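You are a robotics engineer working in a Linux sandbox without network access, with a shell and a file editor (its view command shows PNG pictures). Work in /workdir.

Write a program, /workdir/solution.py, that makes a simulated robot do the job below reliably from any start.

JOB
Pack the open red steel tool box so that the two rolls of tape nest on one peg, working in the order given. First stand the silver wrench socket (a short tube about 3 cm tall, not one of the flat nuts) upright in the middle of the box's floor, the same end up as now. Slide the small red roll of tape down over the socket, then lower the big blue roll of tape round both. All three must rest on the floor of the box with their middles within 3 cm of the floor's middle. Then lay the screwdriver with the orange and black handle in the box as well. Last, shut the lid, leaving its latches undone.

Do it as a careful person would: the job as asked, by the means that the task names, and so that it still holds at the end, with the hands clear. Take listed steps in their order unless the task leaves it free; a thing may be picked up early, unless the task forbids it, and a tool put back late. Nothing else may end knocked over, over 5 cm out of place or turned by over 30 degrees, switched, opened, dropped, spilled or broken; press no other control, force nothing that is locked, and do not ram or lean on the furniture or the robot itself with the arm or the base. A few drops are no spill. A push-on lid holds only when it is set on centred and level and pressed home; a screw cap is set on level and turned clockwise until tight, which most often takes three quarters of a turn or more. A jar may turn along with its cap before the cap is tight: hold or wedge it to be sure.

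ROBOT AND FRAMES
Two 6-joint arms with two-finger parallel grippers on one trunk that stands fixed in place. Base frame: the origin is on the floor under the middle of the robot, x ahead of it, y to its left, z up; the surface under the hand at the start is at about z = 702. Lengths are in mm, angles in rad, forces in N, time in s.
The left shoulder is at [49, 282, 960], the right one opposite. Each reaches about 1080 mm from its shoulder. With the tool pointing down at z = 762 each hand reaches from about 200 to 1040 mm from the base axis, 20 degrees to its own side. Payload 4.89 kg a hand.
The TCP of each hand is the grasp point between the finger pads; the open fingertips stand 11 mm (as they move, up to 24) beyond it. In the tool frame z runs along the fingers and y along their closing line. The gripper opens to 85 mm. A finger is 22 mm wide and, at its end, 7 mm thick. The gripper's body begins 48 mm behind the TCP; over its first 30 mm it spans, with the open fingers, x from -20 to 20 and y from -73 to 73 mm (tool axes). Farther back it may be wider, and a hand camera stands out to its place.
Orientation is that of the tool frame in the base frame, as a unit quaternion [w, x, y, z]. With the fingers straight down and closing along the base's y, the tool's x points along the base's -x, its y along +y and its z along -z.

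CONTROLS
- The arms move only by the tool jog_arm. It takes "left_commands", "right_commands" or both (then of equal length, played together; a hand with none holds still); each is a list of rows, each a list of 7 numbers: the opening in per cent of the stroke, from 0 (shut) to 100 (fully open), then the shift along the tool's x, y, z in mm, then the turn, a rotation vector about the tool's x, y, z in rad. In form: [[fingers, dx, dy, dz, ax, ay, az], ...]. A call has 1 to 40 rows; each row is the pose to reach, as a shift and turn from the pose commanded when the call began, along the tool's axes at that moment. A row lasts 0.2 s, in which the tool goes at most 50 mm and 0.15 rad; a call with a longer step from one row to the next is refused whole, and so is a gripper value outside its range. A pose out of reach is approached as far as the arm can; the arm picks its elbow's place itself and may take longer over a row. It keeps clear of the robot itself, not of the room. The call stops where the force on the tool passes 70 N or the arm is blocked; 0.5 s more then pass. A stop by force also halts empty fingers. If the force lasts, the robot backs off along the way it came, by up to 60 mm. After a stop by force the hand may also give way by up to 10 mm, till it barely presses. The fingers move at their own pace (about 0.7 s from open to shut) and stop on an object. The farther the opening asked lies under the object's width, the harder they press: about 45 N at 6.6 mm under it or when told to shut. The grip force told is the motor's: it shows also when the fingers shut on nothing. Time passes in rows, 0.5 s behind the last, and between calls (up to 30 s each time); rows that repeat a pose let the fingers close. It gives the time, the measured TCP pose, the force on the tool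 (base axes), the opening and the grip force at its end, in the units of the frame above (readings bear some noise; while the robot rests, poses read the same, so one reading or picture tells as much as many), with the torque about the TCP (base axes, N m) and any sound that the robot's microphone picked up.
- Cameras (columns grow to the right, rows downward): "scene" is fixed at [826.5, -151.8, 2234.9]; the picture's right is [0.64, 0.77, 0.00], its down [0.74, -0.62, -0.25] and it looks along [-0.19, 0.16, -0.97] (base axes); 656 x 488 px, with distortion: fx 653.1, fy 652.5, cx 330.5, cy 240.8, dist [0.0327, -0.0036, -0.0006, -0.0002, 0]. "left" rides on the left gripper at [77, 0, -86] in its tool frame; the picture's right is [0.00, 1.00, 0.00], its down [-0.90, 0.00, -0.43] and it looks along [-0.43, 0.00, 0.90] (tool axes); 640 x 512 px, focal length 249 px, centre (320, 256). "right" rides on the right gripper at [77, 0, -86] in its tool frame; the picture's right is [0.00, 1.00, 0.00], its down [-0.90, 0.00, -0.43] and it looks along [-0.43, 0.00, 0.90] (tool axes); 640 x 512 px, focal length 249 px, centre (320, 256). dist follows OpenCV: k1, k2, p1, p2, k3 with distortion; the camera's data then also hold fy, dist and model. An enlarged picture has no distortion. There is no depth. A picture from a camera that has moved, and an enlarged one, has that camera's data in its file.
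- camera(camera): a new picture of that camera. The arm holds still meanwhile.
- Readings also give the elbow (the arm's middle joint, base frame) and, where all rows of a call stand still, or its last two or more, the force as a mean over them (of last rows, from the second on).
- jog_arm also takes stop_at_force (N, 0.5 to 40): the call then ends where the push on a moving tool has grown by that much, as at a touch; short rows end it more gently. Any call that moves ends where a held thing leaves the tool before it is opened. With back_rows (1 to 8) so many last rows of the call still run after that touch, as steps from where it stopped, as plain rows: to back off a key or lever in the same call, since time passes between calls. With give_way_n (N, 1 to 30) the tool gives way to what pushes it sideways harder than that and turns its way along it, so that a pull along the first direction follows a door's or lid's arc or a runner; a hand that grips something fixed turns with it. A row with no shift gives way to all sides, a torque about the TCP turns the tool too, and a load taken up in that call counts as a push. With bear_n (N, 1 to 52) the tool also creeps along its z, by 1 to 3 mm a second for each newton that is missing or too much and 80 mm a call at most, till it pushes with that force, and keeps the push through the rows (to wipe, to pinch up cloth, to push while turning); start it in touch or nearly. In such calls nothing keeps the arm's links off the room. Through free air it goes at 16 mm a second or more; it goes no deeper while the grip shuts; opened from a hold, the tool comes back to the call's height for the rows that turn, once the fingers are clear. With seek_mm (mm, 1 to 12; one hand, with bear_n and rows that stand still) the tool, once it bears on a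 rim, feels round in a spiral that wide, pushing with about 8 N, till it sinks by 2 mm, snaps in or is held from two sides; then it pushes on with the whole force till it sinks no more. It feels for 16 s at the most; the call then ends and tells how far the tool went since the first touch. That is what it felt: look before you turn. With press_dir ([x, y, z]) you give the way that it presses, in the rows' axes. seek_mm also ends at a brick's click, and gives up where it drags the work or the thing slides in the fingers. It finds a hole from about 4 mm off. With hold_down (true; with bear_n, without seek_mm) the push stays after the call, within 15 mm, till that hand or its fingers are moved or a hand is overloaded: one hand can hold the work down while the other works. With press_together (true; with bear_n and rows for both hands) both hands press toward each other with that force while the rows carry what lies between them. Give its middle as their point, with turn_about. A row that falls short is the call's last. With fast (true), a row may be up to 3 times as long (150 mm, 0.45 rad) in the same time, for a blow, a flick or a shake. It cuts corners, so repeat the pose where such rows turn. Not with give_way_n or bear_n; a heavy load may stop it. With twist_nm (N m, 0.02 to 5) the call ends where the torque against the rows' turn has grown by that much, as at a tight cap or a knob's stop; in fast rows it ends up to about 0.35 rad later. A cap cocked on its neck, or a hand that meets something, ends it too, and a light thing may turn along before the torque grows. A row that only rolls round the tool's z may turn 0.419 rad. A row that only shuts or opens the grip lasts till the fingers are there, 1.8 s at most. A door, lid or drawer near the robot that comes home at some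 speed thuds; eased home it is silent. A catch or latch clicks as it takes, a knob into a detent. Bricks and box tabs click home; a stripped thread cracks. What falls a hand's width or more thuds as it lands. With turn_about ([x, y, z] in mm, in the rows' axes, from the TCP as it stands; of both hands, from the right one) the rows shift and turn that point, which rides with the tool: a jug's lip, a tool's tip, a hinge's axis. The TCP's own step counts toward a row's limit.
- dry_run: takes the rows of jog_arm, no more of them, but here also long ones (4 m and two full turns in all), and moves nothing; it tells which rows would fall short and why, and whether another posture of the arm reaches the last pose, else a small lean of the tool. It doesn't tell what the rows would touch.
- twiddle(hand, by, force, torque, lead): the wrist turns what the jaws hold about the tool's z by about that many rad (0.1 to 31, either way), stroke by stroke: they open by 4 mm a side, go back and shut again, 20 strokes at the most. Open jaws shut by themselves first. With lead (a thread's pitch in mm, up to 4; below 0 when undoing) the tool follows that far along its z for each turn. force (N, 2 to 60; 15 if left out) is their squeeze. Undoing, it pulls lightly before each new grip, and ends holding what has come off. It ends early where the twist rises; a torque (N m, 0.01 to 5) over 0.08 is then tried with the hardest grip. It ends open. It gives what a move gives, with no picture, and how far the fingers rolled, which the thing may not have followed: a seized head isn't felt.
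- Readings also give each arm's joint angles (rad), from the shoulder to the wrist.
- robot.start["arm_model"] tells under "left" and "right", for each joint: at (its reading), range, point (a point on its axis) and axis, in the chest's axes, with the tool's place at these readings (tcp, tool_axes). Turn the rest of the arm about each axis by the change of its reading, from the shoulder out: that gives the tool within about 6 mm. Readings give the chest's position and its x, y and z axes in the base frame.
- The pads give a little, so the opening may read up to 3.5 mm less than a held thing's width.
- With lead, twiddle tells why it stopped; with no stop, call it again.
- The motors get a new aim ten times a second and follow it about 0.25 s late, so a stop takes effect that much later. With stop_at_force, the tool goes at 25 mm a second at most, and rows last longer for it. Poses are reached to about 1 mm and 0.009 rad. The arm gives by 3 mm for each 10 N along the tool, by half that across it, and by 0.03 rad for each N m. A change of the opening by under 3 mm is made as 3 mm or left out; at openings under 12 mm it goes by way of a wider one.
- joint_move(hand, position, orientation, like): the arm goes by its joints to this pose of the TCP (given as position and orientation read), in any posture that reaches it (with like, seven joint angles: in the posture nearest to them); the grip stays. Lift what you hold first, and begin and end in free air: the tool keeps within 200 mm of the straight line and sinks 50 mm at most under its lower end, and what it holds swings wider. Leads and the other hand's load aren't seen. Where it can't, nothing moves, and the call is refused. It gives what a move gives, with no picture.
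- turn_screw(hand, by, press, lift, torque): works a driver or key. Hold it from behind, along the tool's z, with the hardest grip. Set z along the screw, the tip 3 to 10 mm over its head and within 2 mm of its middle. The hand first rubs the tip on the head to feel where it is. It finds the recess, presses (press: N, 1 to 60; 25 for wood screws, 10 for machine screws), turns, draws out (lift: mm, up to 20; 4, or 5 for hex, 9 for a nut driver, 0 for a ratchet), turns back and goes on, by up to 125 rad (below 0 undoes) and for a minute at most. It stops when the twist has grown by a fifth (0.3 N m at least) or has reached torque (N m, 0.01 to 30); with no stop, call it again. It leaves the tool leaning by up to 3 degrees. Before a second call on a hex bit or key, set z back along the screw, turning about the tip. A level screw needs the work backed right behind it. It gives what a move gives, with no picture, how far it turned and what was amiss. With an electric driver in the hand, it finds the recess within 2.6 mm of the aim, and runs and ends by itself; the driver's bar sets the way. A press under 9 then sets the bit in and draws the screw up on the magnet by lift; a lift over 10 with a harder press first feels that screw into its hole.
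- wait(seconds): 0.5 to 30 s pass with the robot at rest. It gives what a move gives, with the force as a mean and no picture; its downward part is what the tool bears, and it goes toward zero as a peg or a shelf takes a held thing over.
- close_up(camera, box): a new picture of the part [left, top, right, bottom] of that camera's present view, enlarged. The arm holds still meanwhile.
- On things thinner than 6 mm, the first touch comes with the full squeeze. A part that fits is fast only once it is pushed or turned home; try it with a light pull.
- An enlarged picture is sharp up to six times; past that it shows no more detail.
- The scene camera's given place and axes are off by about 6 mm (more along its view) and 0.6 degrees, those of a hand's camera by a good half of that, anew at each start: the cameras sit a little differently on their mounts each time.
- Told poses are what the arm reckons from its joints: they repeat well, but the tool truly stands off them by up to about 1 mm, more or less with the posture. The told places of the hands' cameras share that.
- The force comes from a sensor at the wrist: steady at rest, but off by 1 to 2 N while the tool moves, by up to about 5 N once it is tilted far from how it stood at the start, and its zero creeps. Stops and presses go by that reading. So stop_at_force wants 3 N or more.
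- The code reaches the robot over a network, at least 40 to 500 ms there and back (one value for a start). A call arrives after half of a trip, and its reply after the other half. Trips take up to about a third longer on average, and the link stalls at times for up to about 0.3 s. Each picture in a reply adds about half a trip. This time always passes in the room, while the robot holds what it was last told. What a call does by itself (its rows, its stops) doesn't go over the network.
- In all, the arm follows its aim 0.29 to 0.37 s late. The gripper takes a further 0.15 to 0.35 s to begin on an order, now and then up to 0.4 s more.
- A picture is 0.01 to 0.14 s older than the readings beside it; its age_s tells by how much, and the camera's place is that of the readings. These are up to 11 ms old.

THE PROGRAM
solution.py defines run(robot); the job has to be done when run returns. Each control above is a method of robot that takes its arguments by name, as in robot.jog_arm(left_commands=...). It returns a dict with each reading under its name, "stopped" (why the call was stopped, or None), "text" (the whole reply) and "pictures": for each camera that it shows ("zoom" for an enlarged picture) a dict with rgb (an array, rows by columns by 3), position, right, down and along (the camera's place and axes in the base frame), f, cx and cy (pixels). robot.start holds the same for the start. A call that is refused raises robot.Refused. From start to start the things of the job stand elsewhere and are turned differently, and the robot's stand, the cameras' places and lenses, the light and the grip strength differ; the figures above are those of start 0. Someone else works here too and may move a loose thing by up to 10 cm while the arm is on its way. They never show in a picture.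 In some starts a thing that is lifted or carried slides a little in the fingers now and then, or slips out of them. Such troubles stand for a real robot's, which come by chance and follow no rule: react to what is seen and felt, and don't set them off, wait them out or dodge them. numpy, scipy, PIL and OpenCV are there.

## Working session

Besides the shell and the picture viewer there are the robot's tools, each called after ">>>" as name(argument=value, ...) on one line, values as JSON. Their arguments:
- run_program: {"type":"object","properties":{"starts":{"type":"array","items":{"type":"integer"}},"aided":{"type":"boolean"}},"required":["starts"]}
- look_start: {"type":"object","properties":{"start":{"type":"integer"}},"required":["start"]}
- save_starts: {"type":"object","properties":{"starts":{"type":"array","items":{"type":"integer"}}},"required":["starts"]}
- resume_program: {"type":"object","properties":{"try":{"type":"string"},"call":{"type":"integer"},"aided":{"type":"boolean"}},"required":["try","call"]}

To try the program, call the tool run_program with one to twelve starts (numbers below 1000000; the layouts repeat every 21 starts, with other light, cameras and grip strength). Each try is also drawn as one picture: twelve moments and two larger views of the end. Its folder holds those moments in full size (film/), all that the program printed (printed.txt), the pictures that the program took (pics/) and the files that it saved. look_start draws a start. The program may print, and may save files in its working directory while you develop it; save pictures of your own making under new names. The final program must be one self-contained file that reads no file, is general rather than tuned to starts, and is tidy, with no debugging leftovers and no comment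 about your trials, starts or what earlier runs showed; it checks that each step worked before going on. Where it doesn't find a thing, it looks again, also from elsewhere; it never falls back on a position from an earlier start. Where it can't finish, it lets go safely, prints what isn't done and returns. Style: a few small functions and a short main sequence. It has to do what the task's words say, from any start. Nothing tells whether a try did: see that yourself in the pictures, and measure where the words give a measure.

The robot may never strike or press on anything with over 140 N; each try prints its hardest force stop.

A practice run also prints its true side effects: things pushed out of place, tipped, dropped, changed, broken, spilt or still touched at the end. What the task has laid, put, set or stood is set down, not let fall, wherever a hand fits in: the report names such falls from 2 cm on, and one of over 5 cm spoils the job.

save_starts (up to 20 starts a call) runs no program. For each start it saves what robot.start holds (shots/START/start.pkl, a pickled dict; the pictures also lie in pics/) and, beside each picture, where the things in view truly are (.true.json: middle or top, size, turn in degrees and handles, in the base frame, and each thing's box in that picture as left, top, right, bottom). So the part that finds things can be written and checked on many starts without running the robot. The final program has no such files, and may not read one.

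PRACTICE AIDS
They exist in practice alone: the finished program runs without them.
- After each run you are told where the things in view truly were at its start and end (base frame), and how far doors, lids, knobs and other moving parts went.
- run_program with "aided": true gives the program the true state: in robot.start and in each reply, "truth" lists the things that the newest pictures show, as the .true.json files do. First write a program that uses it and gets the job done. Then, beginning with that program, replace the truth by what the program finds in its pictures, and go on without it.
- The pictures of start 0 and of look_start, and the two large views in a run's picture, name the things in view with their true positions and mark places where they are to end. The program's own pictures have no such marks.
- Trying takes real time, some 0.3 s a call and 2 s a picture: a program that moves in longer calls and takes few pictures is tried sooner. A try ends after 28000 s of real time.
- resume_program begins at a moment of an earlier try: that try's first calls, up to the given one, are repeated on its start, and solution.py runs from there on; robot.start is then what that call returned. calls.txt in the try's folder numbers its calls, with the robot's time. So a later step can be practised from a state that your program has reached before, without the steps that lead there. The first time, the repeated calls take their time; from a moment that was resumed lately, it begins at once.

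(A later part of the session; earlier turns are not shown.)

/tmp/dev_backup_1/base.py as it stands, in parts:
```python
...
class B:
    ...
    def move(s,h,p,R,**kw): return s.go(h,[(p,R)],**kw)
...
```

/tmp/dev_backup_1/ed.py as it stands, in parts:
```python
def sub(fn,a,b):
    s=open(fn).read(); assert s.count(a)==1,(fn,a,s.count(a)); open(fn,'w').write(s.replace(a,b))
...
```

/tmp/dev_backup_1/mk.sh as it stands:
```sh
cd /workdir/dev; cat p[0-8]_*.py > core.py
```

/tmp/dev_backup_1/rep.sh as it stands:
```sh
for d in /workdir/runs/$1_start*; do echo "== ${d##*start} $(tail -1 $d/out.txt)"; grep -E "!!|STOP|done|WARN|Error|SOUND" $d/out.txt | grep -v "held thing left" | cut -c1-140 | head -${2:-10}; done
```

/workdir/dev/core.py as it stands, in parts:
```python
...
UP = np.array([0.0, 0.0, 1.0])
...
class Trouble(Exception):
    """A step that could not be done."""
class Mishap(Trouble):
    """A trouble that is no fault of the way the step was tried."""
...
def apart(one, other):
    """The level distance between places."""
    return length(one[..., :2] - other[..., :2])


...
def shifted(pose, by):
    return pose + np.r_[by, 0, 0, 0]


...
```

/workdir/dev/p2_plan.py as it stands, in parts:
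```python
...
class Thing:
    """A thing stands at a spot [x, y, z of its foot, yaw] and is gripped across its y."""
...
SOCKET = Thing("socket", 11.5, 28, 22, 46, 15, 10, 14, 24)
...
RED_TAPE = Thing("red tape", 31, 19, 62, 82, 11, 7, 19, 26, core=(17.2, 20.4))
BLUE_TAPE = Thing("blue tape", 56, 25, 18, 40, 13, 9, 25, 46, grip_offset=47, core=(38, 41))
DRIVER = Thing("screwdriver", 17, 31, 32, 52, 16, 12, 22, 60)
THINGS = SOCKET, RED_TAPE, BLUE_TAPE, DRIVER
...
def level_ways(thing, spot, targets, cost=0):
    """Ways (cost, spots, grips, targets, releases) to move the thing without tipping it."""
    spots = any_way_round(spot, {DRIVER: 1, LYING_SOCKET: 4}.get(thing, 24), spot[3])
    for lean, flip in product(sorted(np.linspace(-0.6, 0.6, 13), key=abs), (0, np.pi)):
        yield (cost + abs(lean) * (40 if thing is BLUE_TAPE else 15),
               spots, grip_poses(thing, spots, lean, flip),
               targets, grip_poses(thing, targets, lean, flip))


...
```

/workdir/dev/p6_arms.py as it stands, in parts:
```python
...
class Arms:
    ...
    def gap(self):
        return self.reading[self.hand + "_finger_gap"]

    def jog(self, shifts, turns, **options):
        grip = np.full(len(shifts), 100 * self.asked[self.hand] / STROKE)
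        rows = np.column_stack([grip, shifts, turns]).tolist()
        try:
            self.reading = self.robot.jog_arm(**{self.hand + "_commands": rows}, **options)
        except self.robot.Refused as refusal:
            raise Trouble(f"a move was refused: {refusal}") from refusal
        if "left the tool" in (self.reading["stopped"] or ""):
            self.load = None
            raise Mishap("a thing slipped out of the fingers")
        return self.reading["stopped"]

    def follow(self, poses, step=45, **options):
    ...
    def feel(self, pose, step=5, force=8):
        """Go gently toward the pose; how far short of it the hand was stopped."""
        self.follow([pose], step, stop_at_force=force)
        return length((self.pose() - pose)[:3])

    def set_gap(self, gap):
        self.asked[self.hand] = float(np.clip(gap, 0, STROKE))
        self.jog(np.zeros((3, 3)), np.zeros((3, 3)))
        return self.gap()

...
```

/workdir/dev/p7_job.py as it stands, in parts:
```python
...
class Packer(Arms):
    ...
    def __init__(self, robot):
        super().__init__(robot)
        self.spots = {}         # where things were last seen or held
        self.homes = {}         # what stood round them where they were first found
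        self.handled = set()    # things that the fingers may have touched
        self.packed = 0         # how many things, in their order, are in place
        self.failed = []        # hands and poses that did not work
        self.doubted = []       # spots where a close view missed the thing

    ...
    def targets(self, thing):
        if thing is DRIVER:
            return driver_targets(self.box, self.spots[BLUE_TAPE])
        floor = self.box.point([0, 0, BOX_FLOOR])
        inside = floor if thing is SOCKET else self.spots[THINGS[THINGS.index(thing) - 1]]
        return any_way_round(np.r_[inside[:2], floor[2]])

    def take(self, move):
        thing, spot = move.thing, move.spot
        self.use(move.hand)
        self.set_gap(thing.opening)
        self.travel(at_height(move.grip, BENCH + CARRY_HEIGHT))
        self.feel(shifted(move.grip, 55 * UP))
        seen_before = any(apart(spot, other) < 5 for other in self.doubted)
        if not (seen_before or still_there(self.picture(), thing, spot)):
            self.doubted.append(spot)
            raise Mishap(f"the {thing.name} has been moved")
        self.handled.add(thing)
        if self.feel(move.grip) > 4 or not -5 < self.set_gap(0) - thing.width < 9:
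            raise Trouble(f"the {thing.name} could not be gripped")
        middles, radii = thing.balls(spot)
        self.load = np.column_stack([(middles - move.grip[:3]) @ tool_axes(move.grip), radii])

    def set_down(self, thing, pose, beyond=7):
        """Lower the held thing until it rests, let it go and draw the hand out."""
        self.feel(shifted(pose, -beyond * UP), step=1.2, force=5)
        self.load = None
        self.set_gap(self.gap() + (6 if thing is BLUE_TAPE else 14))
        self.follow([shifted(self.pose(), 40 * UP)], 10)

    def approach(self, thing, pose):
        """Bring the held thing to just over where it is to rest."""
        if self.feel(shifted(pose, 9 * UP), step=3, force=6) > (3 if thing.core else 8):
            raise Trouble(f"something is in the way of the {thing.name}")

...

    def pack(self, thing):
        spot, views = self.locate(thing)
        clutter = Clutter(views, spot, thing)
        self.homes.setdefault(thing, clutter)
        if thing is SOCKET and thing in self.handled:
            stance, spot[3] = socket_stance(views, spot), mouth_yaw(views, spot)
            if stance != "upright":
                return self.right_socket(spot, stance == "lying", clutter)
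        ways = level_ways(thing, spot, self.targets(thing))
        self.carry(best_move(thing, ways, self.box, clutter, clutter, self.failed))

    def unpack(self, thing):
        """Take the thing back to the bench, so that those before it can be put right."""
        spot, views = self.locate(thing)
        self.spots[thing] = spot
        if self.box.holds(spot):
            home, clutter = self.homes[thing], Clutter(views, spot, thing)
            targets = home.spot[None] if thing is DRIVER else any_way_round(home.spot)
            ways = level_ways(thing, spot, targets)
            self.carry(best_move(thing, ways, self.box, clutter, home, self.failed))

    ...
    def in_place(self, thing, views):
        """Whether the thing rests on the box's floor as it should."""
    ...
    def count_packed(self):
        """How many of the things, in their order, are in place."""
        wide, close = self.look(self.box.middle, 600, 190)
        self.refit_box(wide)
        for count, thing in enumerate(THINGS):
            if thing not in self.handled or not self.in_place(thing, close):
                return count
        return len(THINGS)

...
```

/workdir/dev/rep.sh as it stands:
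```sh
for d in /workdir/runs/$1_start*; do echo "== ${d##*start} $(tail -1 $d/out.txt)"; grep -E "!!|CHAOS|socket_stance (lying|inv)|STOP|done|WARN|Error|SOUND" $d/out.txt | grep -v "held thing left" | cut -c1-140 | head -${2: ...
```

```bash
cd /workdir/dev; cp -r /workdir/dev/p*.py /tmp/ ; cat > /tmp/e1.py <<'EOF'
from ed import *
sub('p6_arms.py','''        if "left the tool" in (self.reading["stopped"] or ""):
            self.load = None
            raise Mishap("a thing slipped out of the fingers")
        return self.reading["stopped"]
''','''        stopped = self.reading["stopped"] or ""
        if "left the tool" in stopped or (self.load is not None and self.gap() < 6):
            self.load = None
            raise Mishap("a thing slipped out of the fingers")
        return stopped
''')
sub('p2_plan.py','''DRIVER = Thing(''','''FILLED_BLUE_TAPE = replace(BLUE_TAPE, grip_height=23, grip_depth=3)
DRIVER = Thing(''')
sub('p2_plan.py','''(40 if thing is BLUE_TAPE else 15)''','''(40 if thing.grip_offset else 15)''')
sub('p7_job.py','''        self.packed = 0 ''','''        self.laid = set()       # things that were set down, and have not been lifted since
        self.packed = 0 ''')
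sub('p7_job.py','''        if self.feel(move.grip) > 4 or not -5 < self.set_gap(0) - thing.width < 9:
            raise Trouble(f"the {thing.name} could not be gripped")
''','''        short = self.feel(move.grip)
        if short > thing.grip_depth / 2 or not -5 < self.set_gap(0) - thing.width < 9:
            raise Trouble(f"the {thing.name} could not be gripped")
        self.laid.discard(thing)
''')
sub('p7_job.py','''        self.load = None
        self.set_gap(self.gap() + (6''','''        self.load = None
        self.laid.add(thing)
        self.set_gap(self.gap() + (6''')
sub('p7_job.py','''        if self.feel(shifted(pose, 9 * UP), step=3, force=6) > (3 if thing.core else 8):
''','''        short = self.feel(shifted(pose, 9 * UP), step=3, force=6)
        if short > {SOCKET: 8, DRIVER: 18}.get(thing, 3):
''')
sub('p7_job.py','''    def pack(self, thing):''','''    def ways(self, thing, spot, targets):
        """The ways to move the thing; round the red roll, the blue one is held by its top."""
        if thing is BLUE_TAPE and apart(spot, self.spots[RED_TAPE]) < 15:
            thing = FILLED_BLUE_TAPE
        return level_ways(thing, spot, targets)

    def pack(self, thing):''')
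sub('p7_job.py','''        ways = level_ways(thing, spot, self.targets(thing))''','''        ways = self.ways(thing, spot, self.targets(thing))''')
sub('p7_job.py','''            ways = level_ways(thing, spot, targets)
''','''            ways = self.ways(thing, spot, targets)
''')
sub('p7_job.py','''        """How many of the things, in their order, are in place."""
''','''        """How many of the things, in their order, are in place; what fell there does not count."""
''')
sub('p7_job.py','''            if thing not in self.handled or not self.in_place(thing, close):''','''            if thing not in self.laid or not self.in_place(thing, close):''')
EOF
PYTHONPATH=. python /tmp/e1.py && sh mk.sh && python -c "import core"
cat > /workdir/solution.py <<'EOF'
import sys; sys.path.insert(0,'/workdir/dev')
import harness
def run(robot): harness.run(robot)
EOF
grep -n "def chaos" -A14 harness.py | head -5
echo '[[["red tape","socket"],[3,3,4]],[["blue tape"],[3,4,4]],[["screwdriver"],[3]]]' > chaos.json
```

```text
35:def chaos(k):
36-    """dev only: open the fingers at a planned moment of a carry"""
37-    p=ME['p']
38-    if p.load is None: ME['loaded']=0; return False
39-    ME['loaded']=ME.get('loaded',0)+1
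```

>>> run_program(starts=[13,14,15,16], aided=true)

```text
start 13: the program ran to its end; ended at 1006 s after 421 calls; force stops 0; side effects: socket was dropped, not set down; screwdriver was dropped, not set down; socket was let fall 6 cm into its place; cross screwdriver was let fall 6 cm into its place; picture: runs/026_start13/film.png
truly, at the start (base frame, mm): socket middle [276.0, -134.0, 716.0], turned -175.0 degrees; red tool box top [739.0, 139.0, 705.0], turned -91.0 degrees; insulating tape middle [376.0, -458.0, 711.0], turned -91.0 degrees; masking tape middle [523.0, -352.0, 714.0], turned -66.0 degrees; cross screwdriver middle [398.0, -69.0, 717.0], turned -41.0 degrees; tool box lid middle [905.0, 136.0, 896.0], turned to 100.0 degrees (shut 0.0, open 100.0); crimper anvil middle [574.0, 226.0, 819.0], slid to -0.0 (shut 0.0, open 11.0); fuel bottle cap middle [650.0, -750.0, 886.0], turned -90.0 degrees; right tool box latch middle [592.0, 3.0, 752.0], turned to 60.0 degrees (shut 0.0, open 60.0); left tool box latch middle [599.0, 282.0, 754.0], turned to 55.3 degrees (shut 0.0, open 60.0); crimper jaws middle [538.0, 222.0, 728.0], turned to -0.0 degrees (shut 0.0, open 6.0); rubber mallet middle [444.0, 197.0, 732.0], turned -127.0 degrees; corner bead crimper middle [554.0, 366.0, 746.0], turned -84.0 degrees; red tool box middle [739.0, 139.0, 740.0], turned -91.0 degrees; fuel bottle middle [650.0, -750.0, 797.0], turned -90.0 degrees
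truly, at the end (base frame, mm): socket middle [736.0, 135.0, 719.0], turned -170.0 degrees; red tool box top [738.0, 139.0, 705.0], turned -91.0 degrees; insulating tape middle [740.0, 140.0, 714.0], turned -111.0 degrees; masking tape middle [743.0, 144.0, 717.0], turned -14.0 degrees; cross screwdriver middle [732.0, 57.0, 720.0], turned 148.0 degrees; tool box lid middle [738.0, 139.0, 799.0], turned to -0.0 degrees (shut 0.0, open 100.0); fuel bottle cap middle [650.0, -750.0, 886.0], turned -90.0 degrees
truly, parts that move: tool box lid turns from 0 (shut) to 100 (open) degrees: 100 at the start, -0 to 100 on the way, -0 at the end; crimper anvil slides from 0 (shut) to 11 (open) mm: -0 at the start, -0 to -0 on the way, -0 at the end; right tool box latch turns from 0 (shut) to 60 (open) degrees: 60 at the start, 60 to 60 on the way, 60 at the end; left tool box latch turns from 0 (shut) to 60 (open) degrees: 55.3 at the start, 55.2 to 55.5 on the way, 55.2 at the end; crimper jaws turns from 0 (shut) to 6 (open) degrees: -0 at the start, -0 to -0 on the way, -0 at the end; white hub carton right flap turns from -90 (shut) to 176 (open) degrees: 175 at the start, 175 to 175 on the way, 175 at the end; green brake pad box lid turns from 0 (shut) to 150 (open) degrees: -0 at the start, -0 to -0 on the way, -0 at the end; blue brake pad box lid turns from 0 (shut) to 150 (open) degrees: -0 at the start, -0 to -0 on the way, -0 at the end

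start 14: the program ran to its end; ended at 3847 s after 2232 calls; force stops 0; side effects: socket tipped; picture: runs/026_start14/film.png
truly, at the start (base frame, mm): socket middle [222.0, -198.0, 716.0], turned 6.0 degrees; red tool box top [689.0, 189.0, 705.0], turned -91.0 degrees; insulating tape middle [307.0, -49.0, 711.0], turned -11.0 degrees; masking tape middle [612.0, -310.0, 714.0], turned -177.0 degrees; cross screwdriver middle [384.0, 26.0, 717.0], turned 5.0 degrees; tool box lid middle [855.0, 186.0, 896.0], turned to 100.0 degrees (shut 0.0, open 100.0); crimper anvil middle [524.0, 276.0, 819.0], slid to -0.0 (shut 0.0, open 11.0); left tool box latch middle [549.0, 332.0, 754.0], turned to 55.3 degrees (shut 0.0, open 60.0)
truly, at the end (base frame, mm): socket middle [507.0, -97.0, 712.0], turned 28.0 degrees; red tool box top [689.0, 189.0, 705.0], turned -91.0 degrees; insulating tape middle [307.0, -49.0, 711.0], turned -11.0 degrees; masking tape middle [612.0, -310.0, 714.0], turned -177.0 degrees; cross screwdriver middle [384.0, 26.0, 717.0], turned 5.0 degrees; tool box lid middle [855.0, 186.0, 896.0], turned to 100.0 degrees (shut 0.0, open 100.0); fuel bottle cap middle [600.0, -700.0, 886.0], turned -90.0 degrees
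truly, parts that move: tool box lid turns from 0 (shut) to 100 (open) degrees: 100 at the start, 100 to 100 on the way, 100 at the end; crimper anvil slides from 0 (shut) to 11 (open) mm: -0 at the start, -0 to -0 on the way, -0 at the end; left tool box latch turns from 0 (shut) to 60 (open) degrees: 55.3 at the start, 55.3 to 55.3 on the way, 55.3 at the end; right tool box latch turns from 0 (shut) to 60 (open) degrees: 60 at the start, 60 to 60 on the way, 60 at the end; crimper jaws turns from 0 (shut) to 6 (open) degrees: -0 at the start, -0 to -0 on the way, -0 at the end; white hub carton right flap turns from -90 (shut) to 176 (open) degrees: 175 at the start, 175 to 175 on the way, 175 at the end; green brake pad box lid turns from 0 (shut) to 150 (open) degrees: -0 at the start, -0 to -0 on the way, -0 at the end; blue brake pad box lid turns from 0 (shut) to 150 (open) degrees: -0 at the start, -0 to -0 on the way, -0 at the end

start 15: the program ran to its end; ended at 933 s after 403 calls; force stops 0; side effects: none; picture: runs/026_start15/film.png
truly, at the start (base frame, mm): socket middle [348.0, 10.0, 716.0], turned -42.0 degrees; red tool box top [739.0, 240.0, 705.0], turned -91.0 degrees; insulating tape middle [513.0, -32.0, 711.0], turned -88.0 degrees; masking tape middle [391.0, -257.0, 714.0], turned 56.0 degrees; cross screwdriver middle [390.0, 80.0, 717.0], turned 0.0 degrees; tool box lid middle [905.0, 236.0, 896.0], turned to 100.0 degrees (shut 0.0, open 100.0); crimper anvil middle [574.0, 326.0, 819.0], slid to -0.0 (shut 0.0, open 11.0); left tool box latch middle [599.0, 383.0, 754.0], turned to 55.3 degrees (shut 0.0, open 60.0); rubber mallet middle [444.0, 297.0, 732.0], turned -127.0 degrees; crimper jaws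 middle [538.0, 322.0, 728.0], turned to -0.0 degrees (shut 0.0, open 6.0); corner bead crimper middle [554.0, 466.0, 746.0], turned -84.0 degrees; right tool box latch middle [592.0, 103.0, 752.0], turned to 60.0 degrees (shut 0.0, open 60.0)
truly, at the end (base frame, mm): socket middle [740.0, 239.0, 719.0], turned 3.0 degrees; red tool box top [739.0, 240.0, 705.0], turned -91.0 degrees; insulating tape middle [741.0, 241.0, 714.0], turned -51.0 degrees; masking tape middle [742.0, 247.0, 717.0], turned 99.0 degrees; cross screwdriver middle [741.0, 353.0, 718.0], turned 163.0 degrees; tool box lid middle [738.0, 239.0, 799.0], turned to -0.0 degrees (shut 0.0, open 100.0); fuel bottle cap middle [650.0, -650.0, 886.0], turned -90.0 degrees
truly, parts that move: tool box lid turns from 0 (shut) to 100 (open) degrees: 100 at the start, -0 to 100 on the way, -0 at the end; crimper anvil slides from 0 (shut) to 11 (open) mm: -0 at the start, -0 to -0 on the way, -0 at the end; left tool box latch turns from 0 (shut) to 60 (open) degrees: 55.3 at the start, 55.2 to 55.5 on the way, 55.3 at the end; crimper jaws turns from 0 (shut) to 6 (open) degrees: -0 at the start, -0 to -0 on the way, -0 at the end; right tool box latch turns from 0 (shut) to 60 (open) degrees: 60 at the start, 60 to 60 on the way, 60 at the end; white hub carton right flap turns from -90 (shut) to 176 (open) degrees: 175 at the start, 175 to 175 on the way, 175 at the end; green brake pad box lid turns from 0 (shut) to 150 (open) degrees: -0 at the start, -0 to -0 on the way, -0 at the end; blue brake pad box lid turns from 0 (shut) to 150 (open) degrees: -0 at the start, -0 to -0 on the way, -0 at the end

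start 16: the program ran to its end; ended at 920 s after 438 calls; force stops 0; side effects: screwdriver was dropped, not set down; cross screwdriver was let fall 8 cm into its place; picture: runs/026_start16/film.png
truly, at the start (base frame, mm): socket middle [678.0, -53.0, 716.0], turned 27.0 degrees; red tool box top [671.0, 303.0, 705.0], turned -46.0 degrees; insulating tape middle [750.0, -436.0, 711.0], turned 88.0 degrees; masking tape middle [706.0, -183.0, 714.0], turned -136.0 degrees; cross screwdriver middle [564.0, -61.0, 717.0], turned -133.0 degrees; tool box lid middle [791.0, 417.0, 896.0], turned to 100.0 degrees (shut 0.0, open 100.0); crimper anvil middle [494.0, 247.0, 819.0], slid to -0.0 (shut 0.0, open 11.0); left tool box latch middle [471.0, 305.0, 754.0], turned to 55.3 degrees (shut 0.0, open 60.0); corner bead crimper middle [380.0, 333.0, 746.0], turned -39.0 degrees; rubber mallet middle [423.0, 135.0, 732.0], turned -82.0 degrees; crimper jaws middle [471.0, 219.0, 728.0], turned to -0.0 degrees (shut 0.0, open 6.0); blue brake pad box lid middle [351.0, 474.0, 756.0], turned to -0.0 degrees (shut 0.0, open 150.0); red tool box middle [671.0, 303.0, 740.0], turned -46.0 degrees; right tool box latch middle [664.0, 102.0, 752.0], turned to 60.0 degrees (shut 0.0, open 60.0); blue brake pad box middle [365.0, 491.0, 732.0], turned -39.0 degrees; green brake pad box lid middle [462.0, 593.0, 763.0], turned to -0.0 degrees (shut 0.0, open 150.0)
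truly, at the end (base frame, mm): socket middle [671.0, 304.0, 719.0], turned 59.0 degrees; red tool box top [671.0, 303.0, 705.0], turned -46.0 degrees; insulating tape middle [671.0, 308.0, 714.0], turned -75.0 degrees; masking tape middle [671.0, 313.0, 717.0], turned -30.0 degrees; cross screwdriver middle [683.0, 224.0, 713.0], turned 165.0 degrees; tool box lid middle [671.0, 302.0, 799.0], turned to -0.0 degrees (shut 0.0, open 100.0); green brake pad box lid middle [462.0, 593.0, 763.0], turned to -0.0 degrees (shut 0.0, open 150.0)
truly, parts that move: tool box lid turns from 0 (shut) to 100 (open) degrees: 100 at the start, -0 to 100 on the way, -0 at the end; crimper anvil slides from 0 (shut) to 11 (open) mm: -0 at the start, -0 to -0 on the way, -0 at the end; left tool box latch turns from 0 (shut) to 60 (open) degrees: 55.3 at the start, 55.2 to 55.5 on the way, 55.3 at the end; crimper jaws turns from 0 (shut) to 6 (open) degrees: -0 at the start, -0 to -0 on the way, -0 at the end; blue brake pad box lid turns from 0 (shut) to 150 (open) degrees: -0 at the start, -0 to -0 on the way, -0 at the end; right tool box latch turns from 0 (shut) to 60 (open) degrees: 60 at the start, 60 to 60 on the way, 60 at the end; green brake pad box lid turns from 0 (shut) to 150 (open) degrees: -0 at the start, -0 to -0 on the way, -0 at the end; white hub carton left flap turns from -90 (shut) to 176 (open) degrees: 175.5 at the start, 175.5 to 175.5 on the way, 175.5 at the end
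```

```bash
cd /workdir/dev; sh rep.sh 026 16; for s in 13 16; do echo; echo == $s; grep -vE "refit_box|look |find [14]v" ../runs/026_start$s/out.txt | cut -c1-170 | head -60; done
```

```text
== 13 cpu 81 calls 421
   CHAOS ('socket', 3) 12
   SOUND heard: thud 167.7
   !! follow: Mishap('a thing slipped out of the fingers') pose [740.3 139.3 803.8 0.52 0.00 0.00] gap 27.5 t=167.7
   !! follow: Mishap('a thing slipped out of the fingers') pose [377.8 -459.8 837.9 -0.52 -0.00 0.20] gap 31.9 t=328.9
   CHAOS ('blue tape', 4) 1
   !! follow: Mishap('a thing slipped out of the fingers') pose [763.1 99.7 776.3 0.53 -0.00 0.00] gap 23.5 t=519.8
   !! follow: Mishap('a thing slipped out of the fingers') pose [755.8 176.2 844.1 -0.26 -0.01 0.00] gap 0.0 t=607.1
   CHAOS ('screwdriver', 3) 17
   !! follow: Mishap('a thing slipped out of the fingers') pose [778.3 28.2 782.4 -0.54 -0.00 0.00] gap 40.3 t=809.5
   SOUND heard: thud 981.5
done: the box is packed and shut
== 14 cpu 293 calls 2232
   SOUND heard: thud 144.8
   !! follow: Mishap('a thing slipped out of the fingers') pose [521.5 54.6 882.8 -1.43 -0.01 -0.21] gap 0.0 t=144.8
   !! locate: Trouble('the socket is not to be seen') pose [259.8 -1000.0 1087.5 -3.81 0.00 0.00] gap 85.3 t=738.5
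   !! locate: Trouble('the socket is not to be seen') pose [260.0 -1000.4 1087.1 -3.82 -0.00 0.00] gap 85.3 t=1347.1
   !! locate: Trouble('the socket is not to be seen') pose [260.1 -1000.0 1087.3 -3.82 0.00 -0.00] gap 85.3 t=1915.0
   !! locate: Trouble('the socket is not to be seen') pose [260.1 -999.6 1086.8 -3.82 0.00 0.00] gap 85.3 t=2551.2
   !! locate: Trouble('the socket is not to be seen') pose [259.5 -999.6 1087.3 -3.82 -0.00 -0.00] gap 85.3 t=3215.3
   !! locate: Trouble('the socket is not to be seen') pose [260.2 -1000.3 1086.6 -3.82 0.00 0.00] gap 85.3 t=3839.5
not done: pack the socket, pack the red tape, pack the blue tape, pack the screwdriver, shut the lid (the socket is not to be seen)
== 15 cpu 94 calls 403
   CHAOS ('red tape', 3) 21
   !! follow: Mishap('a thing slipped out of the fingers') pose [740.4 240.0 776.9 -0.00 -0.01 -0.00] gap 69.3 t=252.7
   CHAOS ('blue tape', 4) 2
   !! follow: Mishap('a thing slipped out of the fingers') pose [742.1 285.6 771.7 -0.00 0.00 -0.00] gap 24.9 t=418.4
   !! follow: Mishap('a thing slipped out of the fingers') pose [336.7 81.6 837.0 -3.14 -0.00 0.00] gap 7.7 t=599.9
   !! follow: Mishap('a thing slipped out of the fingers') pose [333.8 85.1 880.9 -3.12 -0.00 0.01] gap 0.0 t=670.1
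   CHAOS ('screwdriver', 3) 17
   !! follow: Mishap('a thing slipped out of the fingers') pose [715.3 131.3 782.7 -1.07 -0.00 0.01] gap 40.0 t=747.9
done: the box is packed and shut
== 16 cpu 103 calls 438
   !! take: Mishap('the socket has been moved') pose [678.1 -52.1 788.5 -0.52 -0.00 -0.00] gap 46.4 t=143.9
   CHAOS ('socket', 3) 18
   !! follow: Mishap('a thing slipped out of the fingers') pose [672.0 304.7 783.7 0.00 0.00 -0.01] gap 27.5 t=225.8
   CHAOS ('blue tape', 4) 0
   !! follow: Mishap('a thing slipped out of the fingers') pose [702.9 274.6 782.9 0.79 0.01 0.00] gap 23.7 t=474.3
   !! follow: Mishap('a thing slipped out of the fingers') pose [599.3 -21.8 882.1 0.81 -0.00 -0.00] gap 0.0 t=640.5
   CHAOS ('screwdriver', 3) 8
   !! follow: Mishap('a thing slipped out of the fingers') pose [733.0 211.5 822.1 -0.29 -0.00 -0.00] gap 36.5 t=731.0
   SOUND heard: thud 895.6
done: the box is packed and shut

== 13
PLAN [('socket', 3), ('blue tape', 4), ('screwdriver', 3)]
    33 #15 mount_error [1.8 1.0 -1.2 -0.00 0.26 0.01]
    66 #29 mount_error [2.4 -0.1 -4.4 0.21 0.40 -0.19]
    75 #31 find_box (96.98 Box([742.2 148.3 702.0] 358.0 100.1))
   113 #49 find_socket (2.87 [275.5 -135.5 702.0 0.00]) TRUE [276.0, -134.0, 716.0] tilt 0 yaw -175.0
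   131 #58 find_socket (2.99 [275.5 -135.0 702.0 0.00]) TRUE [276.0, -134.0, 716.0] tilt 0 yaw -175.0
   131 #58 best_move Move(socket right grip [275.5 -135.0 730.8 0.26 0.00 0.00] rel [740.3 139.0 733.8 0.52 0.00 0.00])
   151 #63 still_there True TRUE [276.0, -134.0, 716.0] tilt 0 yaw -175.0
   158 #65 take gap 20.8 force 29.7
   CHAOS ('socket', 3) 12
   STOP forced: the held thing left the tool
   SOUND heard: thud 167.7
   !! follow: Mishap('a thing slipped out of the fingers') pose [740.3 139.3 803.8 0.52 0.00 0.00] gap 27.5 t=167.7
trying again: a thing slipped out of the fingers
   197 #84 count_packed 0
   215 #93 find_socket (5.98 [741.8 139.4 705.0 0.00]) TRUE [741.0, 140.0, 719.0] tilt 0 yaw -160.0
   215 #93 socket_stance upright TRUE [741.0, 140.0, 719.0] tilt 0 yaw -160.0
   215 #93 mouth_yaw 1.95 TRUE [741.0, 140.0, 719.0] tilt 0 yaw -160.0
   215 #93 best_move Move(socket left grip [741.8 139.4 733.8 5.10 0.00 0.00] rel [740.1 138.9 733.8 4.97 0.00 0.00])
   232 #97 still_there True TRUE [741.0, 140.0, 719.0] tilt 0 yaw -160.0
   238 #99 take gap 23.9 force 30.0
   254 #104 feel short 7.4 at [739.9 139.5 734.2] F [0.2, 0.1, 0.5]
   280 #120 socket_stance upright TRUE [740.0, 141.0, 719.0] tilt 0 yaw -167.0
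   280 #120 count_packed 1
   306 #131 best_move Move(red tape right grip [378.4 -460.1 727.2 5.76 0.00 0.20] rel [742.0 137.8 729.2 5.50 0.00 0.20])
   321 #135 still_there True TRUE [376.0, -458.0, 711.0] tilt 0 yaw -91.0
   327 #137 take gap 61.9 force 30.0
   STOP stopped in row 5 (right hand): the held thing left the tool; the commanded pose is now the measured one
   !! follow: Mishap('a thing slipped out of the fingers') pose [377.8 -459.8 837.9 -0.52 -0.00 0.20] gap 31.9 t=328.9
trying again: a thing slipped out of the fingers
   356 #154 socket_stance upright TRUE [740.0, 141.0, 719.0] tilt 0 yaw -167.0
   356 #154 count_packed 1
   381 #164 best_move Move(red tape right grip [375.2 -455.9 726.2 5.76 0.00 0.20] rel [741.7 138.3 729.2 5.50 0.00 0.20])
   396 #168 still_there True TRUE [373.0, -454.0, 711.0] tilt 0 yaw -98.0
   402 #170 take gap 61.1 force 29.8
   423 #177 feel short 8.1 at [742.4 137.8 729.3] F [-0.5, -0.1, 1.7]
   455 #194 socket_stance upright TRUE [740.0, 141.0, 719.0] tilt 0 yaw -167.0
   455 #194 count_packed 2
   484 #205 best_move Move(blue tape right grip [511.3 -398.4 730.9 6.02 0.00 0.00] rel [763.7 98.4 732.9 6.81 0.00 0.00])
   499 #209 still_there True TRUE [523.0, -352.0, 714.0] tilt 0 yaw -66.0
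   505 #211 take gap 18.5 force 30.0
   CHAOS ('blue tape', 4) 1
   STOP forced: the held thing left the tool
   !! follow: Mishap('a thing slipped out of the fingers') pose [763.1 99.7 776.3 0.53 -0.00 0.00] gap 23.5 t=519.8
trying again: a thing slipped out of the fingers
   549 #232 socket_stance upright TRUE [740.0, 141.0, 719.0] tilt 0 yaw -167.0
   549 #232 count_packed 2
   585 #250 best_move Move(blue tape left grip [756.2 176.9 749.9 6.02 0.00 0.00] rel [741.8 183.8 748.9 0.00 0.00 0.00])
   599 #254 still_there True TRUE [744.0, 133.0, 717.0] tilt 0 yaw -15.0
   604 #255 feel short 2.3 at [757.0 177.1 752.1] F [1.4, 0.9, 3.2]
   605 #256 take gap 19.5 force 29.9
   STOP stopped in row 4 (left hand): the held thing left the tool; the commanded pose is now the measured one
   !! follow: Mishap('a thing slipped out of the fingers') pose [755.8 176.2 844.1 -0.26 -0.01 0.00] gap 0.0 t=607.1
trying again: a thing slipped out of the fingers
   632 #272 socket_stance upright TRUE [736.0, 135.0, 719.0] tilt 0 yaw -170.0
   632 #272 count_packed 2
   668 #290 best_move Move(blue tape left grip [744.8 184.2 749.9 0.00 0.00 0.00] rel [741.5 183.7 748.9 0.00 0.00 0.00])
   682 #294 still_there True TRUE [745.0, 138.0, 717.0] tilt 0 yaw -14.0
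   688 #296 take gap 16.8 force 30.3
   732 #320 socket_stance upright TRUE [737.0, 135.0, 719.0] tilt 0 yaw -171.0

== 16
PLAN [('socket', 3), ('blue tape', 4), ('screwdriver', 3)]
    29 #15 mount_error [-2.0 -0.8 -0.6 -0.13 -0.43 0.18]
    58 #29 mount_error [1.4 -0.9 3.8 -0.02 0.18 -0.46]
    65 #31 find_box (103.81 Box([670.9 307.7 702.0] 43.2 100.5))
    99 #49 find_socket (0.16 [329.0 -199.5 702.0 0.00]) TRUE [678.0, -53.0, 716.0] tilt 0 yaw 27.0
   115 #58 find_socket (2.97 [677.5 -53.0 702.0 0.00]) TRUE [678.0, -53.0, 716.0] tilt 0 yaw 27.0
   130 #67 find_socket (2.54 [678.5 -52.0 705.0 0.00]) TRUE [678.0, -53.0, 716.0] tilt 0 yaw 27.0
   130 #67 best_move Move(socket left grip [678.5 -52.0 733.8 5.76 0.00 0.00] rel [671.4 304.9 733.8 0.00 0.00 0.00])
   144 #71 still_there False TRUE [716.0, 39.0, 716.0] tilt 0 yaw 17.0
   !! take: Mishap('the socket has been moved') pose [678.1 -52.1 788.5 -0.52 -0.00 -0.00] gap 46.4 t=143.9
trying again: the socket has been moved
   164 #86 count_packed 0
   181 #95 find_socket (2.56 [715.6 41.9 702.0 0.00]) TRUE [716.0, 39.0, 716.0] tilt 0 yaw 17.0
   196 #104 find_socket (2.36 [715.6 40.4 702.0 0.00]) TRUE [716.0, 39.0, 716.0] tilt 0 yaw 17.0
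   196 #104 best_move Move(socket left grip [715.6 40.4 730.8 5.50 0.00 0.00] rel [671.6 305.1 733.8 0.00 0.00 0.00])
   211 #107 feel short 1.7 at [715.5 38.8 786.2] F [-0.5, -0.2, 0.3]
   211 #108 still_there True TRUE [716.0, 39.0, 716.0] tilt 0 yaw 17.0
   216 #110 take gap 20.8 force 37.9
   CHAOS ('socket', 3) 18
   STOP forced: the held thing left the tool
   !! follow: Mishap('a thing slipped out of the fingers') pose [672.0 304.7 783.7 0.00 0.00 -0.01] gap 27.5 t=225.8
trying again: a thing slipped out of the fingers
   247 #128 count_packed 0
   262 #137 find_socket (5.05 [672.0 306.2 705.0 0.00]) TRUE [673.0, 304.0, 719.0] tilt 0 yaw 60.0
   262 #137 socket_stance upright TRUE [673.0, 304.0, 719.0] tilt 0 yaw 60.0
   262 #137 mouth_yaw 3.70 TRUE [673.0, 304.0, 719.0] tilt 0 yaw 60.0
   262 #137 best_move Move(socket left grip [672.0 306.2 733.8 5.79 0.00 0.00] rel [671.3 305.0 733.8 5.76 0.00 0.00])
   276 #141 still_there True TRUE [673.0, 304.0, 719.0] tilt 0 yaw 60.0
   281 #143 take gap 24.0 force 37.3
   296 #148 feel short 7.7 at [671.2 305.2 734.5] F [0.8, -0.3, 0.8]
   318 #164 socket_stance upright TRUE [671.0, 304.0, 719.0] tilt 0 yaw 59.0
   318 #164 count_packed 1
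   342 #175 best_move Move(red tape right grip [752.1 -434.4 726.2 0.79 0.00 0.20] rel [669.8 303.5 729.2 4.19 0.00 0.20])
   357 #179 still_there True TRUE [750.0, -436.0, 711.0] tilt 0 yaw 88.0
   363 #181 take gap 60.5 force 37.5
   383 #188 feel short 7.0 at [670.5 305.4 732.2] F [0.5, 0.2, 0.1]
   411 #205 socket_stance upright TRUE [671.0, 304.0, 719.0] tilt 0 yaw 59.0
   411 #205 count_packed 2
   436 #216 best_move Move(blue tape left grip [665.3 -206.0 729.9 5.24 0.00 0.00] rel [703.4 273.5 732.9 7.1 0.00 0.00])
   456 #221 still_there True TRUE [706.0, -183.0, 714.0] tilt 0 yaw -136.0
   461 #223 take gap 16.3 force 38.4
   CHAOS ('blue tape', 4) 0
   STOP forced: the held thing left the tool
   !! follow: Mishap('a thing slipped out of the fingers') pose [702.9 274.6 782.9 0.79 0.01 0.00] gap 23.7 t=474.3
trying again: a thing slipped out of the fingers
   495 #243 socket_stance upright TRUE [671.0, 304.0, 719.0] tilt 0 yaw 59.0
   495 #243 count_packed 2
   525 #261 best_move Move(blue tape left grip [673.9 350.0 750.9 0.00 0.00 0.00] rel [670.2 353.4 748.9 0.00 0.00 0.00])
   538 #265 still_there True TRUE [674.0, 302.0, 717.0] tilt 0 yaw -30.0
   544 #267 take gap 19.5 force 37.9
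   583 #291 socket_stance upright TRUE [671.0, 304.0, 719.0] tilt 0 yaw 59.0
   583 #291 count_packed 3
   612 #302 best_move Move(screwdriver left grip [600.0 -22.0 727.1 7.1 0.00 0.00] rel [733.0 211.9 732.1 6.00 0.00 0.00])
   633 #306 still_there True TRUE [564.0, -61.0, 717.0] tilt 0 yaw -133.0
   638 #308 take gap 33.3 force 37.9
   STOP stopped in row 7 (left hand): the held thing left the tool; the commanded pose is now the measured one
   !! follow: Mishap('a thing slipped out of the fingers') pose [599.3 -21.8 882.1 0.81 -0.00 -0.00] gap 0.0 t=640.5
trying again: a thing slipped out of the fingers
   659 #323 socket_stance upright TRUE [671.0, 304.0, 719.0] tilt 0 yaw 59.0
   659 #323 count_packed 3
```

```bash
cd /workdir/dev; grep -vE "refit_box" ../runs/026_start14/out.txt | cut -c1-170 | head -70
```

```text
PLAN [('red tape', 3), ('blue tape', 4), ('screwdriver', 3)]
    21 #11 look right [480.0 -80.0] (260,)
    27 #15 mount_error [2.5 -1.1 -14.2 0.34 0.05 0.20]
    49 #25 look left [480.0 -80.0] (260,)
    56 #29 mount_error [2.2 2.8 5.5 0.18 0.05 0.06]
    63 #31 find_box (88.69 Box([698.3 192.7 702.0] 358.9 100.6))
    79 #40 look left [698.3 192.7] (600,)
    95 #49 look left [400.0 -110.0] (250,)
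    95 #49 find 4v socket (0.99 [219.0 -198.5 702.0 0.00]) TRUE [222.0, -198.0, 716.0] tilt 0 yaw 6.0
    95 #49 find_socket (1.16 [219.0 -198.5 702.0 0.00]) TRUE [222.0, -198.0, 716.0] tilt 0 yaw 6.0
   115 #59 look right [219.0 -198.5] (190,)
   115 #59 find 4v socket (1.05 [222.0 -198.5 702.0 0.00]) TRUE [222.0, -198.0, 716.0] tilt 0 yaw 6.0
   115 #59 find_socket (3.41 [222.0 -198.5 702.0 0.00]) TRUE [222.0, -198.0, 716.0] tilt 0 yaw 6.0
   115 #59 best_move Move(socket left grip [224.4 -197.1 732.7 3.67 0.00 -0.20] rel [686.7 191.1 735.7 5.50 0.00 -0.20])
   136 #64 still_there True TRUE [222.0, -198.0, 716.0] tilt 0 yaw 6.0
   141 #66 take gap 23.5 force 26.9
   STOP stopped in row 10 (left hand): the held thing left the tool; the commanded pose is now the measured one
   SOUND heard: thud 144.8
   !! follow: Mishap('a thing slipped out of the fingers') pose [521.5 54.6 882.8 -1.43 -0.01 -0.21] gap 0.0 t=144.8
trying again: a thing slipped out of the fingers
   162 #82 look left [688.6 189.2] (600, 190)
   162 #82 count_packed 0
   177 #91 look left [521.8 54.7] (250,)
   177 #91 find 4v socket (0.46 [572.3 141.7 702.0 0.00]) TRUE [507.0, -97.0, 712.0] tilt 90 yaw 28.0
   177 #91 find_socket (0.20 [572.3 141.7 702.0 0.00]) TRUE [507.0, -97.0, 712.0] tilt 90 yaw 28.0
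   191 #100 look left [400.0 -110.0] (250,)
   191 #100 find 4v socket (0.41 [322.0 -66.5 702.0 0.00]) TRUE [507.0, -97.0, 712.0] tilt 90 yaw 28.0
   191 #100 find_socket (0.25 [322.0 -66.5 702.0 0.00]) TRUE [507.0, -97.0, 712.0] tilt 90 yaw 28.0
   205 #109 look left [322.0 -66.5] (190,)
   205 #109 find 4v socket (0.39 [323.5 -33.5 702.0 0.00]) TRUE [507.0, -97.0, 712.0] tilt 90 yaw 28.0
   205 #109 find_socket (0.22 [323.5 -33.5 702.0 0.00]) TRUE [507.0, -97.0, 712.0] tilt 90 yaw 28.0
   219 #118 look left [323.5 -33.5] (190,)
   219 #118 find 4v socket (0.41 [323.5 -33.5 702.0 0.00]) TRUE [507.0, -97.0, 712.0] tilt 90 yaw 28.0
   219 #118 find_socket (0.27 [323.5 -33.5 702.0 0.00]) TRUE [507.0, -97.0, 712.0] tilt 90 yaw 28.0
   232 #127 look left [323.5 -33.5] (190,)
   232 #127 find 4v socket (0.47 [288.0 -32.0 702.0 0.00]) TRUE [507.0, -97.0, 712.0] tilt 90 yaw 28.0
   232 #127 find_socket (0.24 [288.0 -32.0 702.0 0.00]) TRUE [507.0, -97.0, 712.0] tilt 90 yaw 28.0
   248 #136 look left [720.0 70.0] (250,)
   248 #136 find 4v socket (0.33 [765.5 -15.5 702.0 0.00]) TRUE [507.0, -97.0, 712.0] tilt 90 yaw 28.0
   248 #136 find_socket (0.22 [765.5 -15.5 702.0 0.00]) TRUE [507.0, -97.0, 712.0] tilt 90 yaw 28.0
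   262 #145 look left [765.5 -15.5] (190,)
   262 #145 find 4v socket (0.49 [655.5 -0.5 702.0 0.00]) TRUE [507.0, -97.0, 712.0] tilt 90 yaw 28.0
   262 #145 find_socket (0.21 [655.5 -0.5 702.0 0.00]) TRUE [507.0, -97.0, 712.0] tilt 90 yaw 28.0
   276 #154 look left [655.5 -0.5] (190,)
   276 #154 find 4v socket (0.50 [653.0 -0.5 702.0 0.00]) TRUE [507.0, -97.0, 712.0] tilt 90 yaw 28.0
   276 #154 find_socket (0.20 [653.0 -0.5 702.0 0.00]) TRUE [507.0, -97.0, 712.0] tilt 90 yaw 28.0
   289 #163 look left [653.0 -0.5] (190,)
   289 #163 find 4v socket (0.49 [691.5 -2.0 705.0 0.00]) TRUE [507.0, -97.0, 712.0] tilt 90 yaw 28.0
   289 #163 find_socket (0.17 [691.5 -2.0 705.0 0.00]) TRUE [507.0, -97.0, 712.0] tilt 90 yaw 28.0
   310 #173 look right [400.0 -470.0] (250,)
   310 #173 find 4v socket (0.38 [187.0 -391.0 702.0 0.00]) TRUE [507.0, -97.0, 712.0] tilt 90 yaw 28.0
   310 #173 find_socket (0.20 [187.0 -391.0 702.0 0.00]) TRUE [507.0, -97.0, 712.0] tilt 90 yaw 28.0
   326 #182 look right [720.0 -290.0] (250,)
   326 #182 find 4v socket (0.49 [788.0 -309.5 705.0 0.00]) TRUE [507.0, -97.0, 712.0] tilt 90 yaw 28.0
   326 #182 find_socket (0.09 [788.0 -309.5 705.0 0.00]) TRUE [507.0, -97.0, 712.0] tilt 90 yaw 28.0
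   342 #191 look right [400.0 250.0] (250,)
   342 #191 find 4v socket (0.33 [489.5 251.5 702.0 0.00]) TRUE [507.0, -97.0, 712.0] tilt 90 yaw 28.0
   342 #191 find_socket (0.17 [489.5 251.5 702.0 0.00]) TRUE [507.0, -97.0, 712.0] tilt 90 yaw 28.0
   364 #201 look left [720.0 430.0] (250,)
   364 #201 find 4v socket (0.38 [668.5 372.0 702.0 0.00]) TRUE [507.0, -97.0, 712.0] tilt 90 yaw 28.0
   364 #201 find_socket (0.20 [668.5 372.0 702.0 0.00]) TRUE [507.0, -97.0, 712.0] tilt 90 yaw 28.0
   384 #211 look right [720.0 -650.0] (250,)
   384 #211 find 4v socket (0.43 [580.5 -824.0 702.0 0.00]) TRUE [507.0, -97.0, 712.0] tilt 90 yaw 28.0
   384 #211 find_socket (0.18 [580.5 -824.0 702.0 0.00]) TRUE [507.0, -97.0, 712.0] tilt 90 yaw 28.0
   405 #221 look left [400.0 610.0] (250,)
   405 #221 find 4v socket (0.54 [466.0 571.0 702.0 0.00]) TRUE [507.0, -97.0, 712.0] tilt 90 yaw 28.0
   405 #221 find_socket (0.29 [466.0 571.0 702.0 0.00]) TRUE [507.0, -97.0, 712.0] tilt 90 yaw 28.0
   419 #230 look left [466.0 571.0] (190,)
   419 #230 find 4v socket (0.60 [466.0 571.0 702.0 0.00]) TRUE [507.0, -97.0, 712.0] tilt 90 yaw 28.0
   419 #230 find_socket (0.29 [466.0 571.0 702.0 0.00]) TRUE [507.0, -97.0, 712.0] tilt 90 yaw 28.0
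```

```bash
cd /workdir/dev; for s in 13 16 15; do echo; echo == $s; grep -E "screwdriver|take gap|feel short|count_p" ../runs/026_start$s/out.txt | cut -c1-170 | tail -22; done
```

```text
== 13
   455 #194 count_packed 2
   505 #211 take gap 18.5 force 30.0
   549 #232 count_packed 2
   604 #255 feel short 2.3 at [757.0 177.1 752.1] F [1.4, 0.9, 3.2]
   605 #256 take gap 19.5 force 29.9
   632 #272 count_packed 2
   688 #296 take gap 16.8 force 30.3
   732 #320 count_packed 3
   741 #322 find 1v screwdriver (0.62 [359.5 -21.5 702.0 5.55]) TRUE [398.0, -69.0, 717.0] tilt 0 yaw -41.0
   764 #331 find 4v screwdriver (0.93 [359.0 -35.5 700.0 5.56]) TRUE [398.0, -69.0, 717.0] tilt 0 yaw -41.0
   764 #331 best_move Move(screwdriver right grip [359.0 -35.5 727.1 8.7 0.00 0.00] rel [778.2 28.1 732.1 12.0 0.00 0.00])
   790 #336 find 1v screwdriver (0.77 [356.5 -32.0 700.0 5.56]) TRUE [398.0, -69.0, 717.0] tilt 0 yaw -41.0
   796 #338 take gap 33.2 force 30.1
   CHAOS ('screwdriver', 3) 17
   838 #357 count_packed 3
   858 #366 find 4v screwdriver (0.88 [781.4 23.7 705.0 2.58]) TRUE [737.0, 53.0, 720.0] tilt 22 yaw 147.0
   858 #366 best_move Move(screwdriver left grip [781.4 23.7 732.1 5.72 0.00 0.00] rel [778.0 28.1 732.1 12.0 0.00 0.00])
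   879 #370 find 1v screwdriver (0.65 [784.4 22.2 705.0 2.58]) TRUE [737.0, 53.0, 720.0] tilt 22 yaw 147.0
   885 #372 take gap 33.6 force 30.0
   901 #377 feel short 7.3 at [777.7 28.0 732.4] F [0.5, -0.2, -0.4]
   928 #393 find 4v screwdriver (0.85 [778.1 28.8 708.0 2.58]) TRUE [733.0, 57.0, 720.0] tilt 22 yaw 148.0
   928 #393 count_packed 4

== 16
   583 #291 count_packed 3
   591 #293 find 1v screwdriver (0.75 [597.5 -18.5 702.0 3.95]) TRUE [564.0, -61.0, 717.0] tilt 0 yaw -133.0
   612 #302 find 4v screwdriver (0.89 [600.0 -22.0 700.0 3.95]) TRUE [564.0, -61.0, 717.0] tilt 0 yaw -133.0
   612 #302 best_move Move(screwdriver left grip [600.0 -22.0 727.1 7.1 0.00 0.00] rel [733.0 211.9 732.1 6.00 0.00 0.00])
   633 #306 find 1v screwdriver (0.73 [603.5 -18.5 700.0 3.95]) TRUE [564.0, -61.0, 717.0] tilt 0 yaw -133.0
   638 #308 take gap 33.3 force 37.9
   659 #323 count_packed 3
   677 #332 find 4v screwdriver (0.92 [662.3 -63.9 702.0 3.53]) TRUE [612.0, -82.0, 714.0] tilt 101 yaw -161.0
   697 #341 find 4v screwdriver (0.93 [661.8 -64.4 700.0 3.54]) TRUE [612.0, -82.0, 714.0] tilt 101 yaw -161.0
   697 #341 best_move Move(screwdriver left grip [661.8 -64.4 727.1 6.68 0.00 0.00] rel [733.0 211.5 732.1 6.00 0.00 0.00])
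   717 #345 find 1v screwdriver (0.76 [667.8 -62.4 700.0 3.54]) TRUE [612.0, -82.0, 714.0] tilt 101 yaw -161.0
   723 #347 take gap 29.6 force 38.1
   CHAOS ('screwdriver', 3) 8
   751 #365 count_packed 3
   768 #374 find 4v screwdriver (0.99 [745.5 240.9 707.0 3.05]) TRUE [693.0, 244.0, 713.0] tilt 157 yaw 175.0
   788 #383 find 4v screwdriver (0.99 [745.0 241.4 707.0 3.04]) TRUE [693.0, 244.0, 713.0] tilt 157 yaw 175.0
   788 #383 best_move Move(screwdriver left grip [745.0 241.4 734.1 6.18 0.00 0.00] rel [732.7 211.7 732.1 6.00 0.00 0.00])
   808 #387 find 1v screwdriver (0.88 [747.5 241.9 707.0 3.04]) TRUE [693.0, 244.0, 713.0] tilt 157 yaw 175.0
   814 #389 take gap 33.3 force 37.4
   829 #394 feel short 9.4 at [733.0 211.6 734.5] F [1.3, -0.7, -0.3]
   852 #410 find 4v screwdriver (0.92 [733.2 214.1 709.0 2.87]) TRUE [683.0, 224.0, 713.0] tilt 157 yaw 165.0
   852 #410 count_packed 4

== 15
   573 #254 best_move Move(screwdriver left grip [337.0 81.0 727.1 3.14 0.00 0.00] rel [716.6 131.1 732.1 5.22 0.00 0.00])
   591 #258 find 1v screwdriver (0.72 [332.5 81.0 700.0 -0.01]) TRUE [390.0, 80.0, 717.0] tilt 0 yaw 0.0
   598 #260 take gap 33.2 force 41.7
   623 #276 count_packed 3
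   644 #285 find 4v screwdriver (0.86 [333.8 84.5 700.0 0.02]) TRUE [387.0, 85.0, 717.0] tilt 0 yaw 2.0
   644 #285 best_move Move(screwdriver left grip [333.8 84.5 727.1 3.17 0.00 0.00] rel [777.0 130.4 732.1 5.74 0.00 0.00])
   661 #289 find 1v screwdriver (0.71 [329.3 84.0 700.0 0.02]) TRUE [387.0, 85.0, 717.0] tilt 0 yaw 2.0
   668 #291 take gap 33.2 force 41.4
   692 #306 count_packed 3
   712 #315 find 4v screwdriver (0.85 [319.1 94.1 699.0 0.00]) TRUE [372.0, 94.0, 717.0] tilt 0 yaw 1.0
   712 #315 best_move Move(screwdriver left grip [319.1 94.1 726.1 3.14 0.00 0.00] rel [716.7 131.1 732.1 5.22 0.00 0.00])
   729 #319 find 1v screwdriver (0.71 [313.6 94.1 699.0 0.00]) TRUE [372.0, 94.0, 717.0] tilt 0 yaw 1.0
   736 #321 take gap 33.2 force 41.2
   CHAOS ('screwdriver', 3) 17
   771 #339 count_packed 3
   790 #348 find 4v screwdriver (0.94 [691.5 116.0 705.0 1.94]) TRUE [668.0, 162.0, 718.0] tilt 79 yaw 115.0
   790 #348 best_move Move(screwdriver left grip [691.5 116.0 732.1 5.09 0.00 0.00] rel [791.3 339.7 732.1 5.91 0.00 0.00])
   809 #352 find 1v screwdriver (0.73 [692.5 110.5 705.0 1.94]) TRUE [668.0, 162.0, 718.0] tilt 79 yaw 115.0
   816 #354 take gap 29.9 force 41.8
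   833 #359 feel short 6.3 at [791.5 339.4 731.4] F [-0.4, 0.4, 2.2]
   860 #375 find 4v screwdriver (0.91 [790.7 338.6 706.0 2.80]) TRUE [741.0, 353.0, 718.0] tilt 79 yaw 163.0
   860 #375 count_packed 4
```

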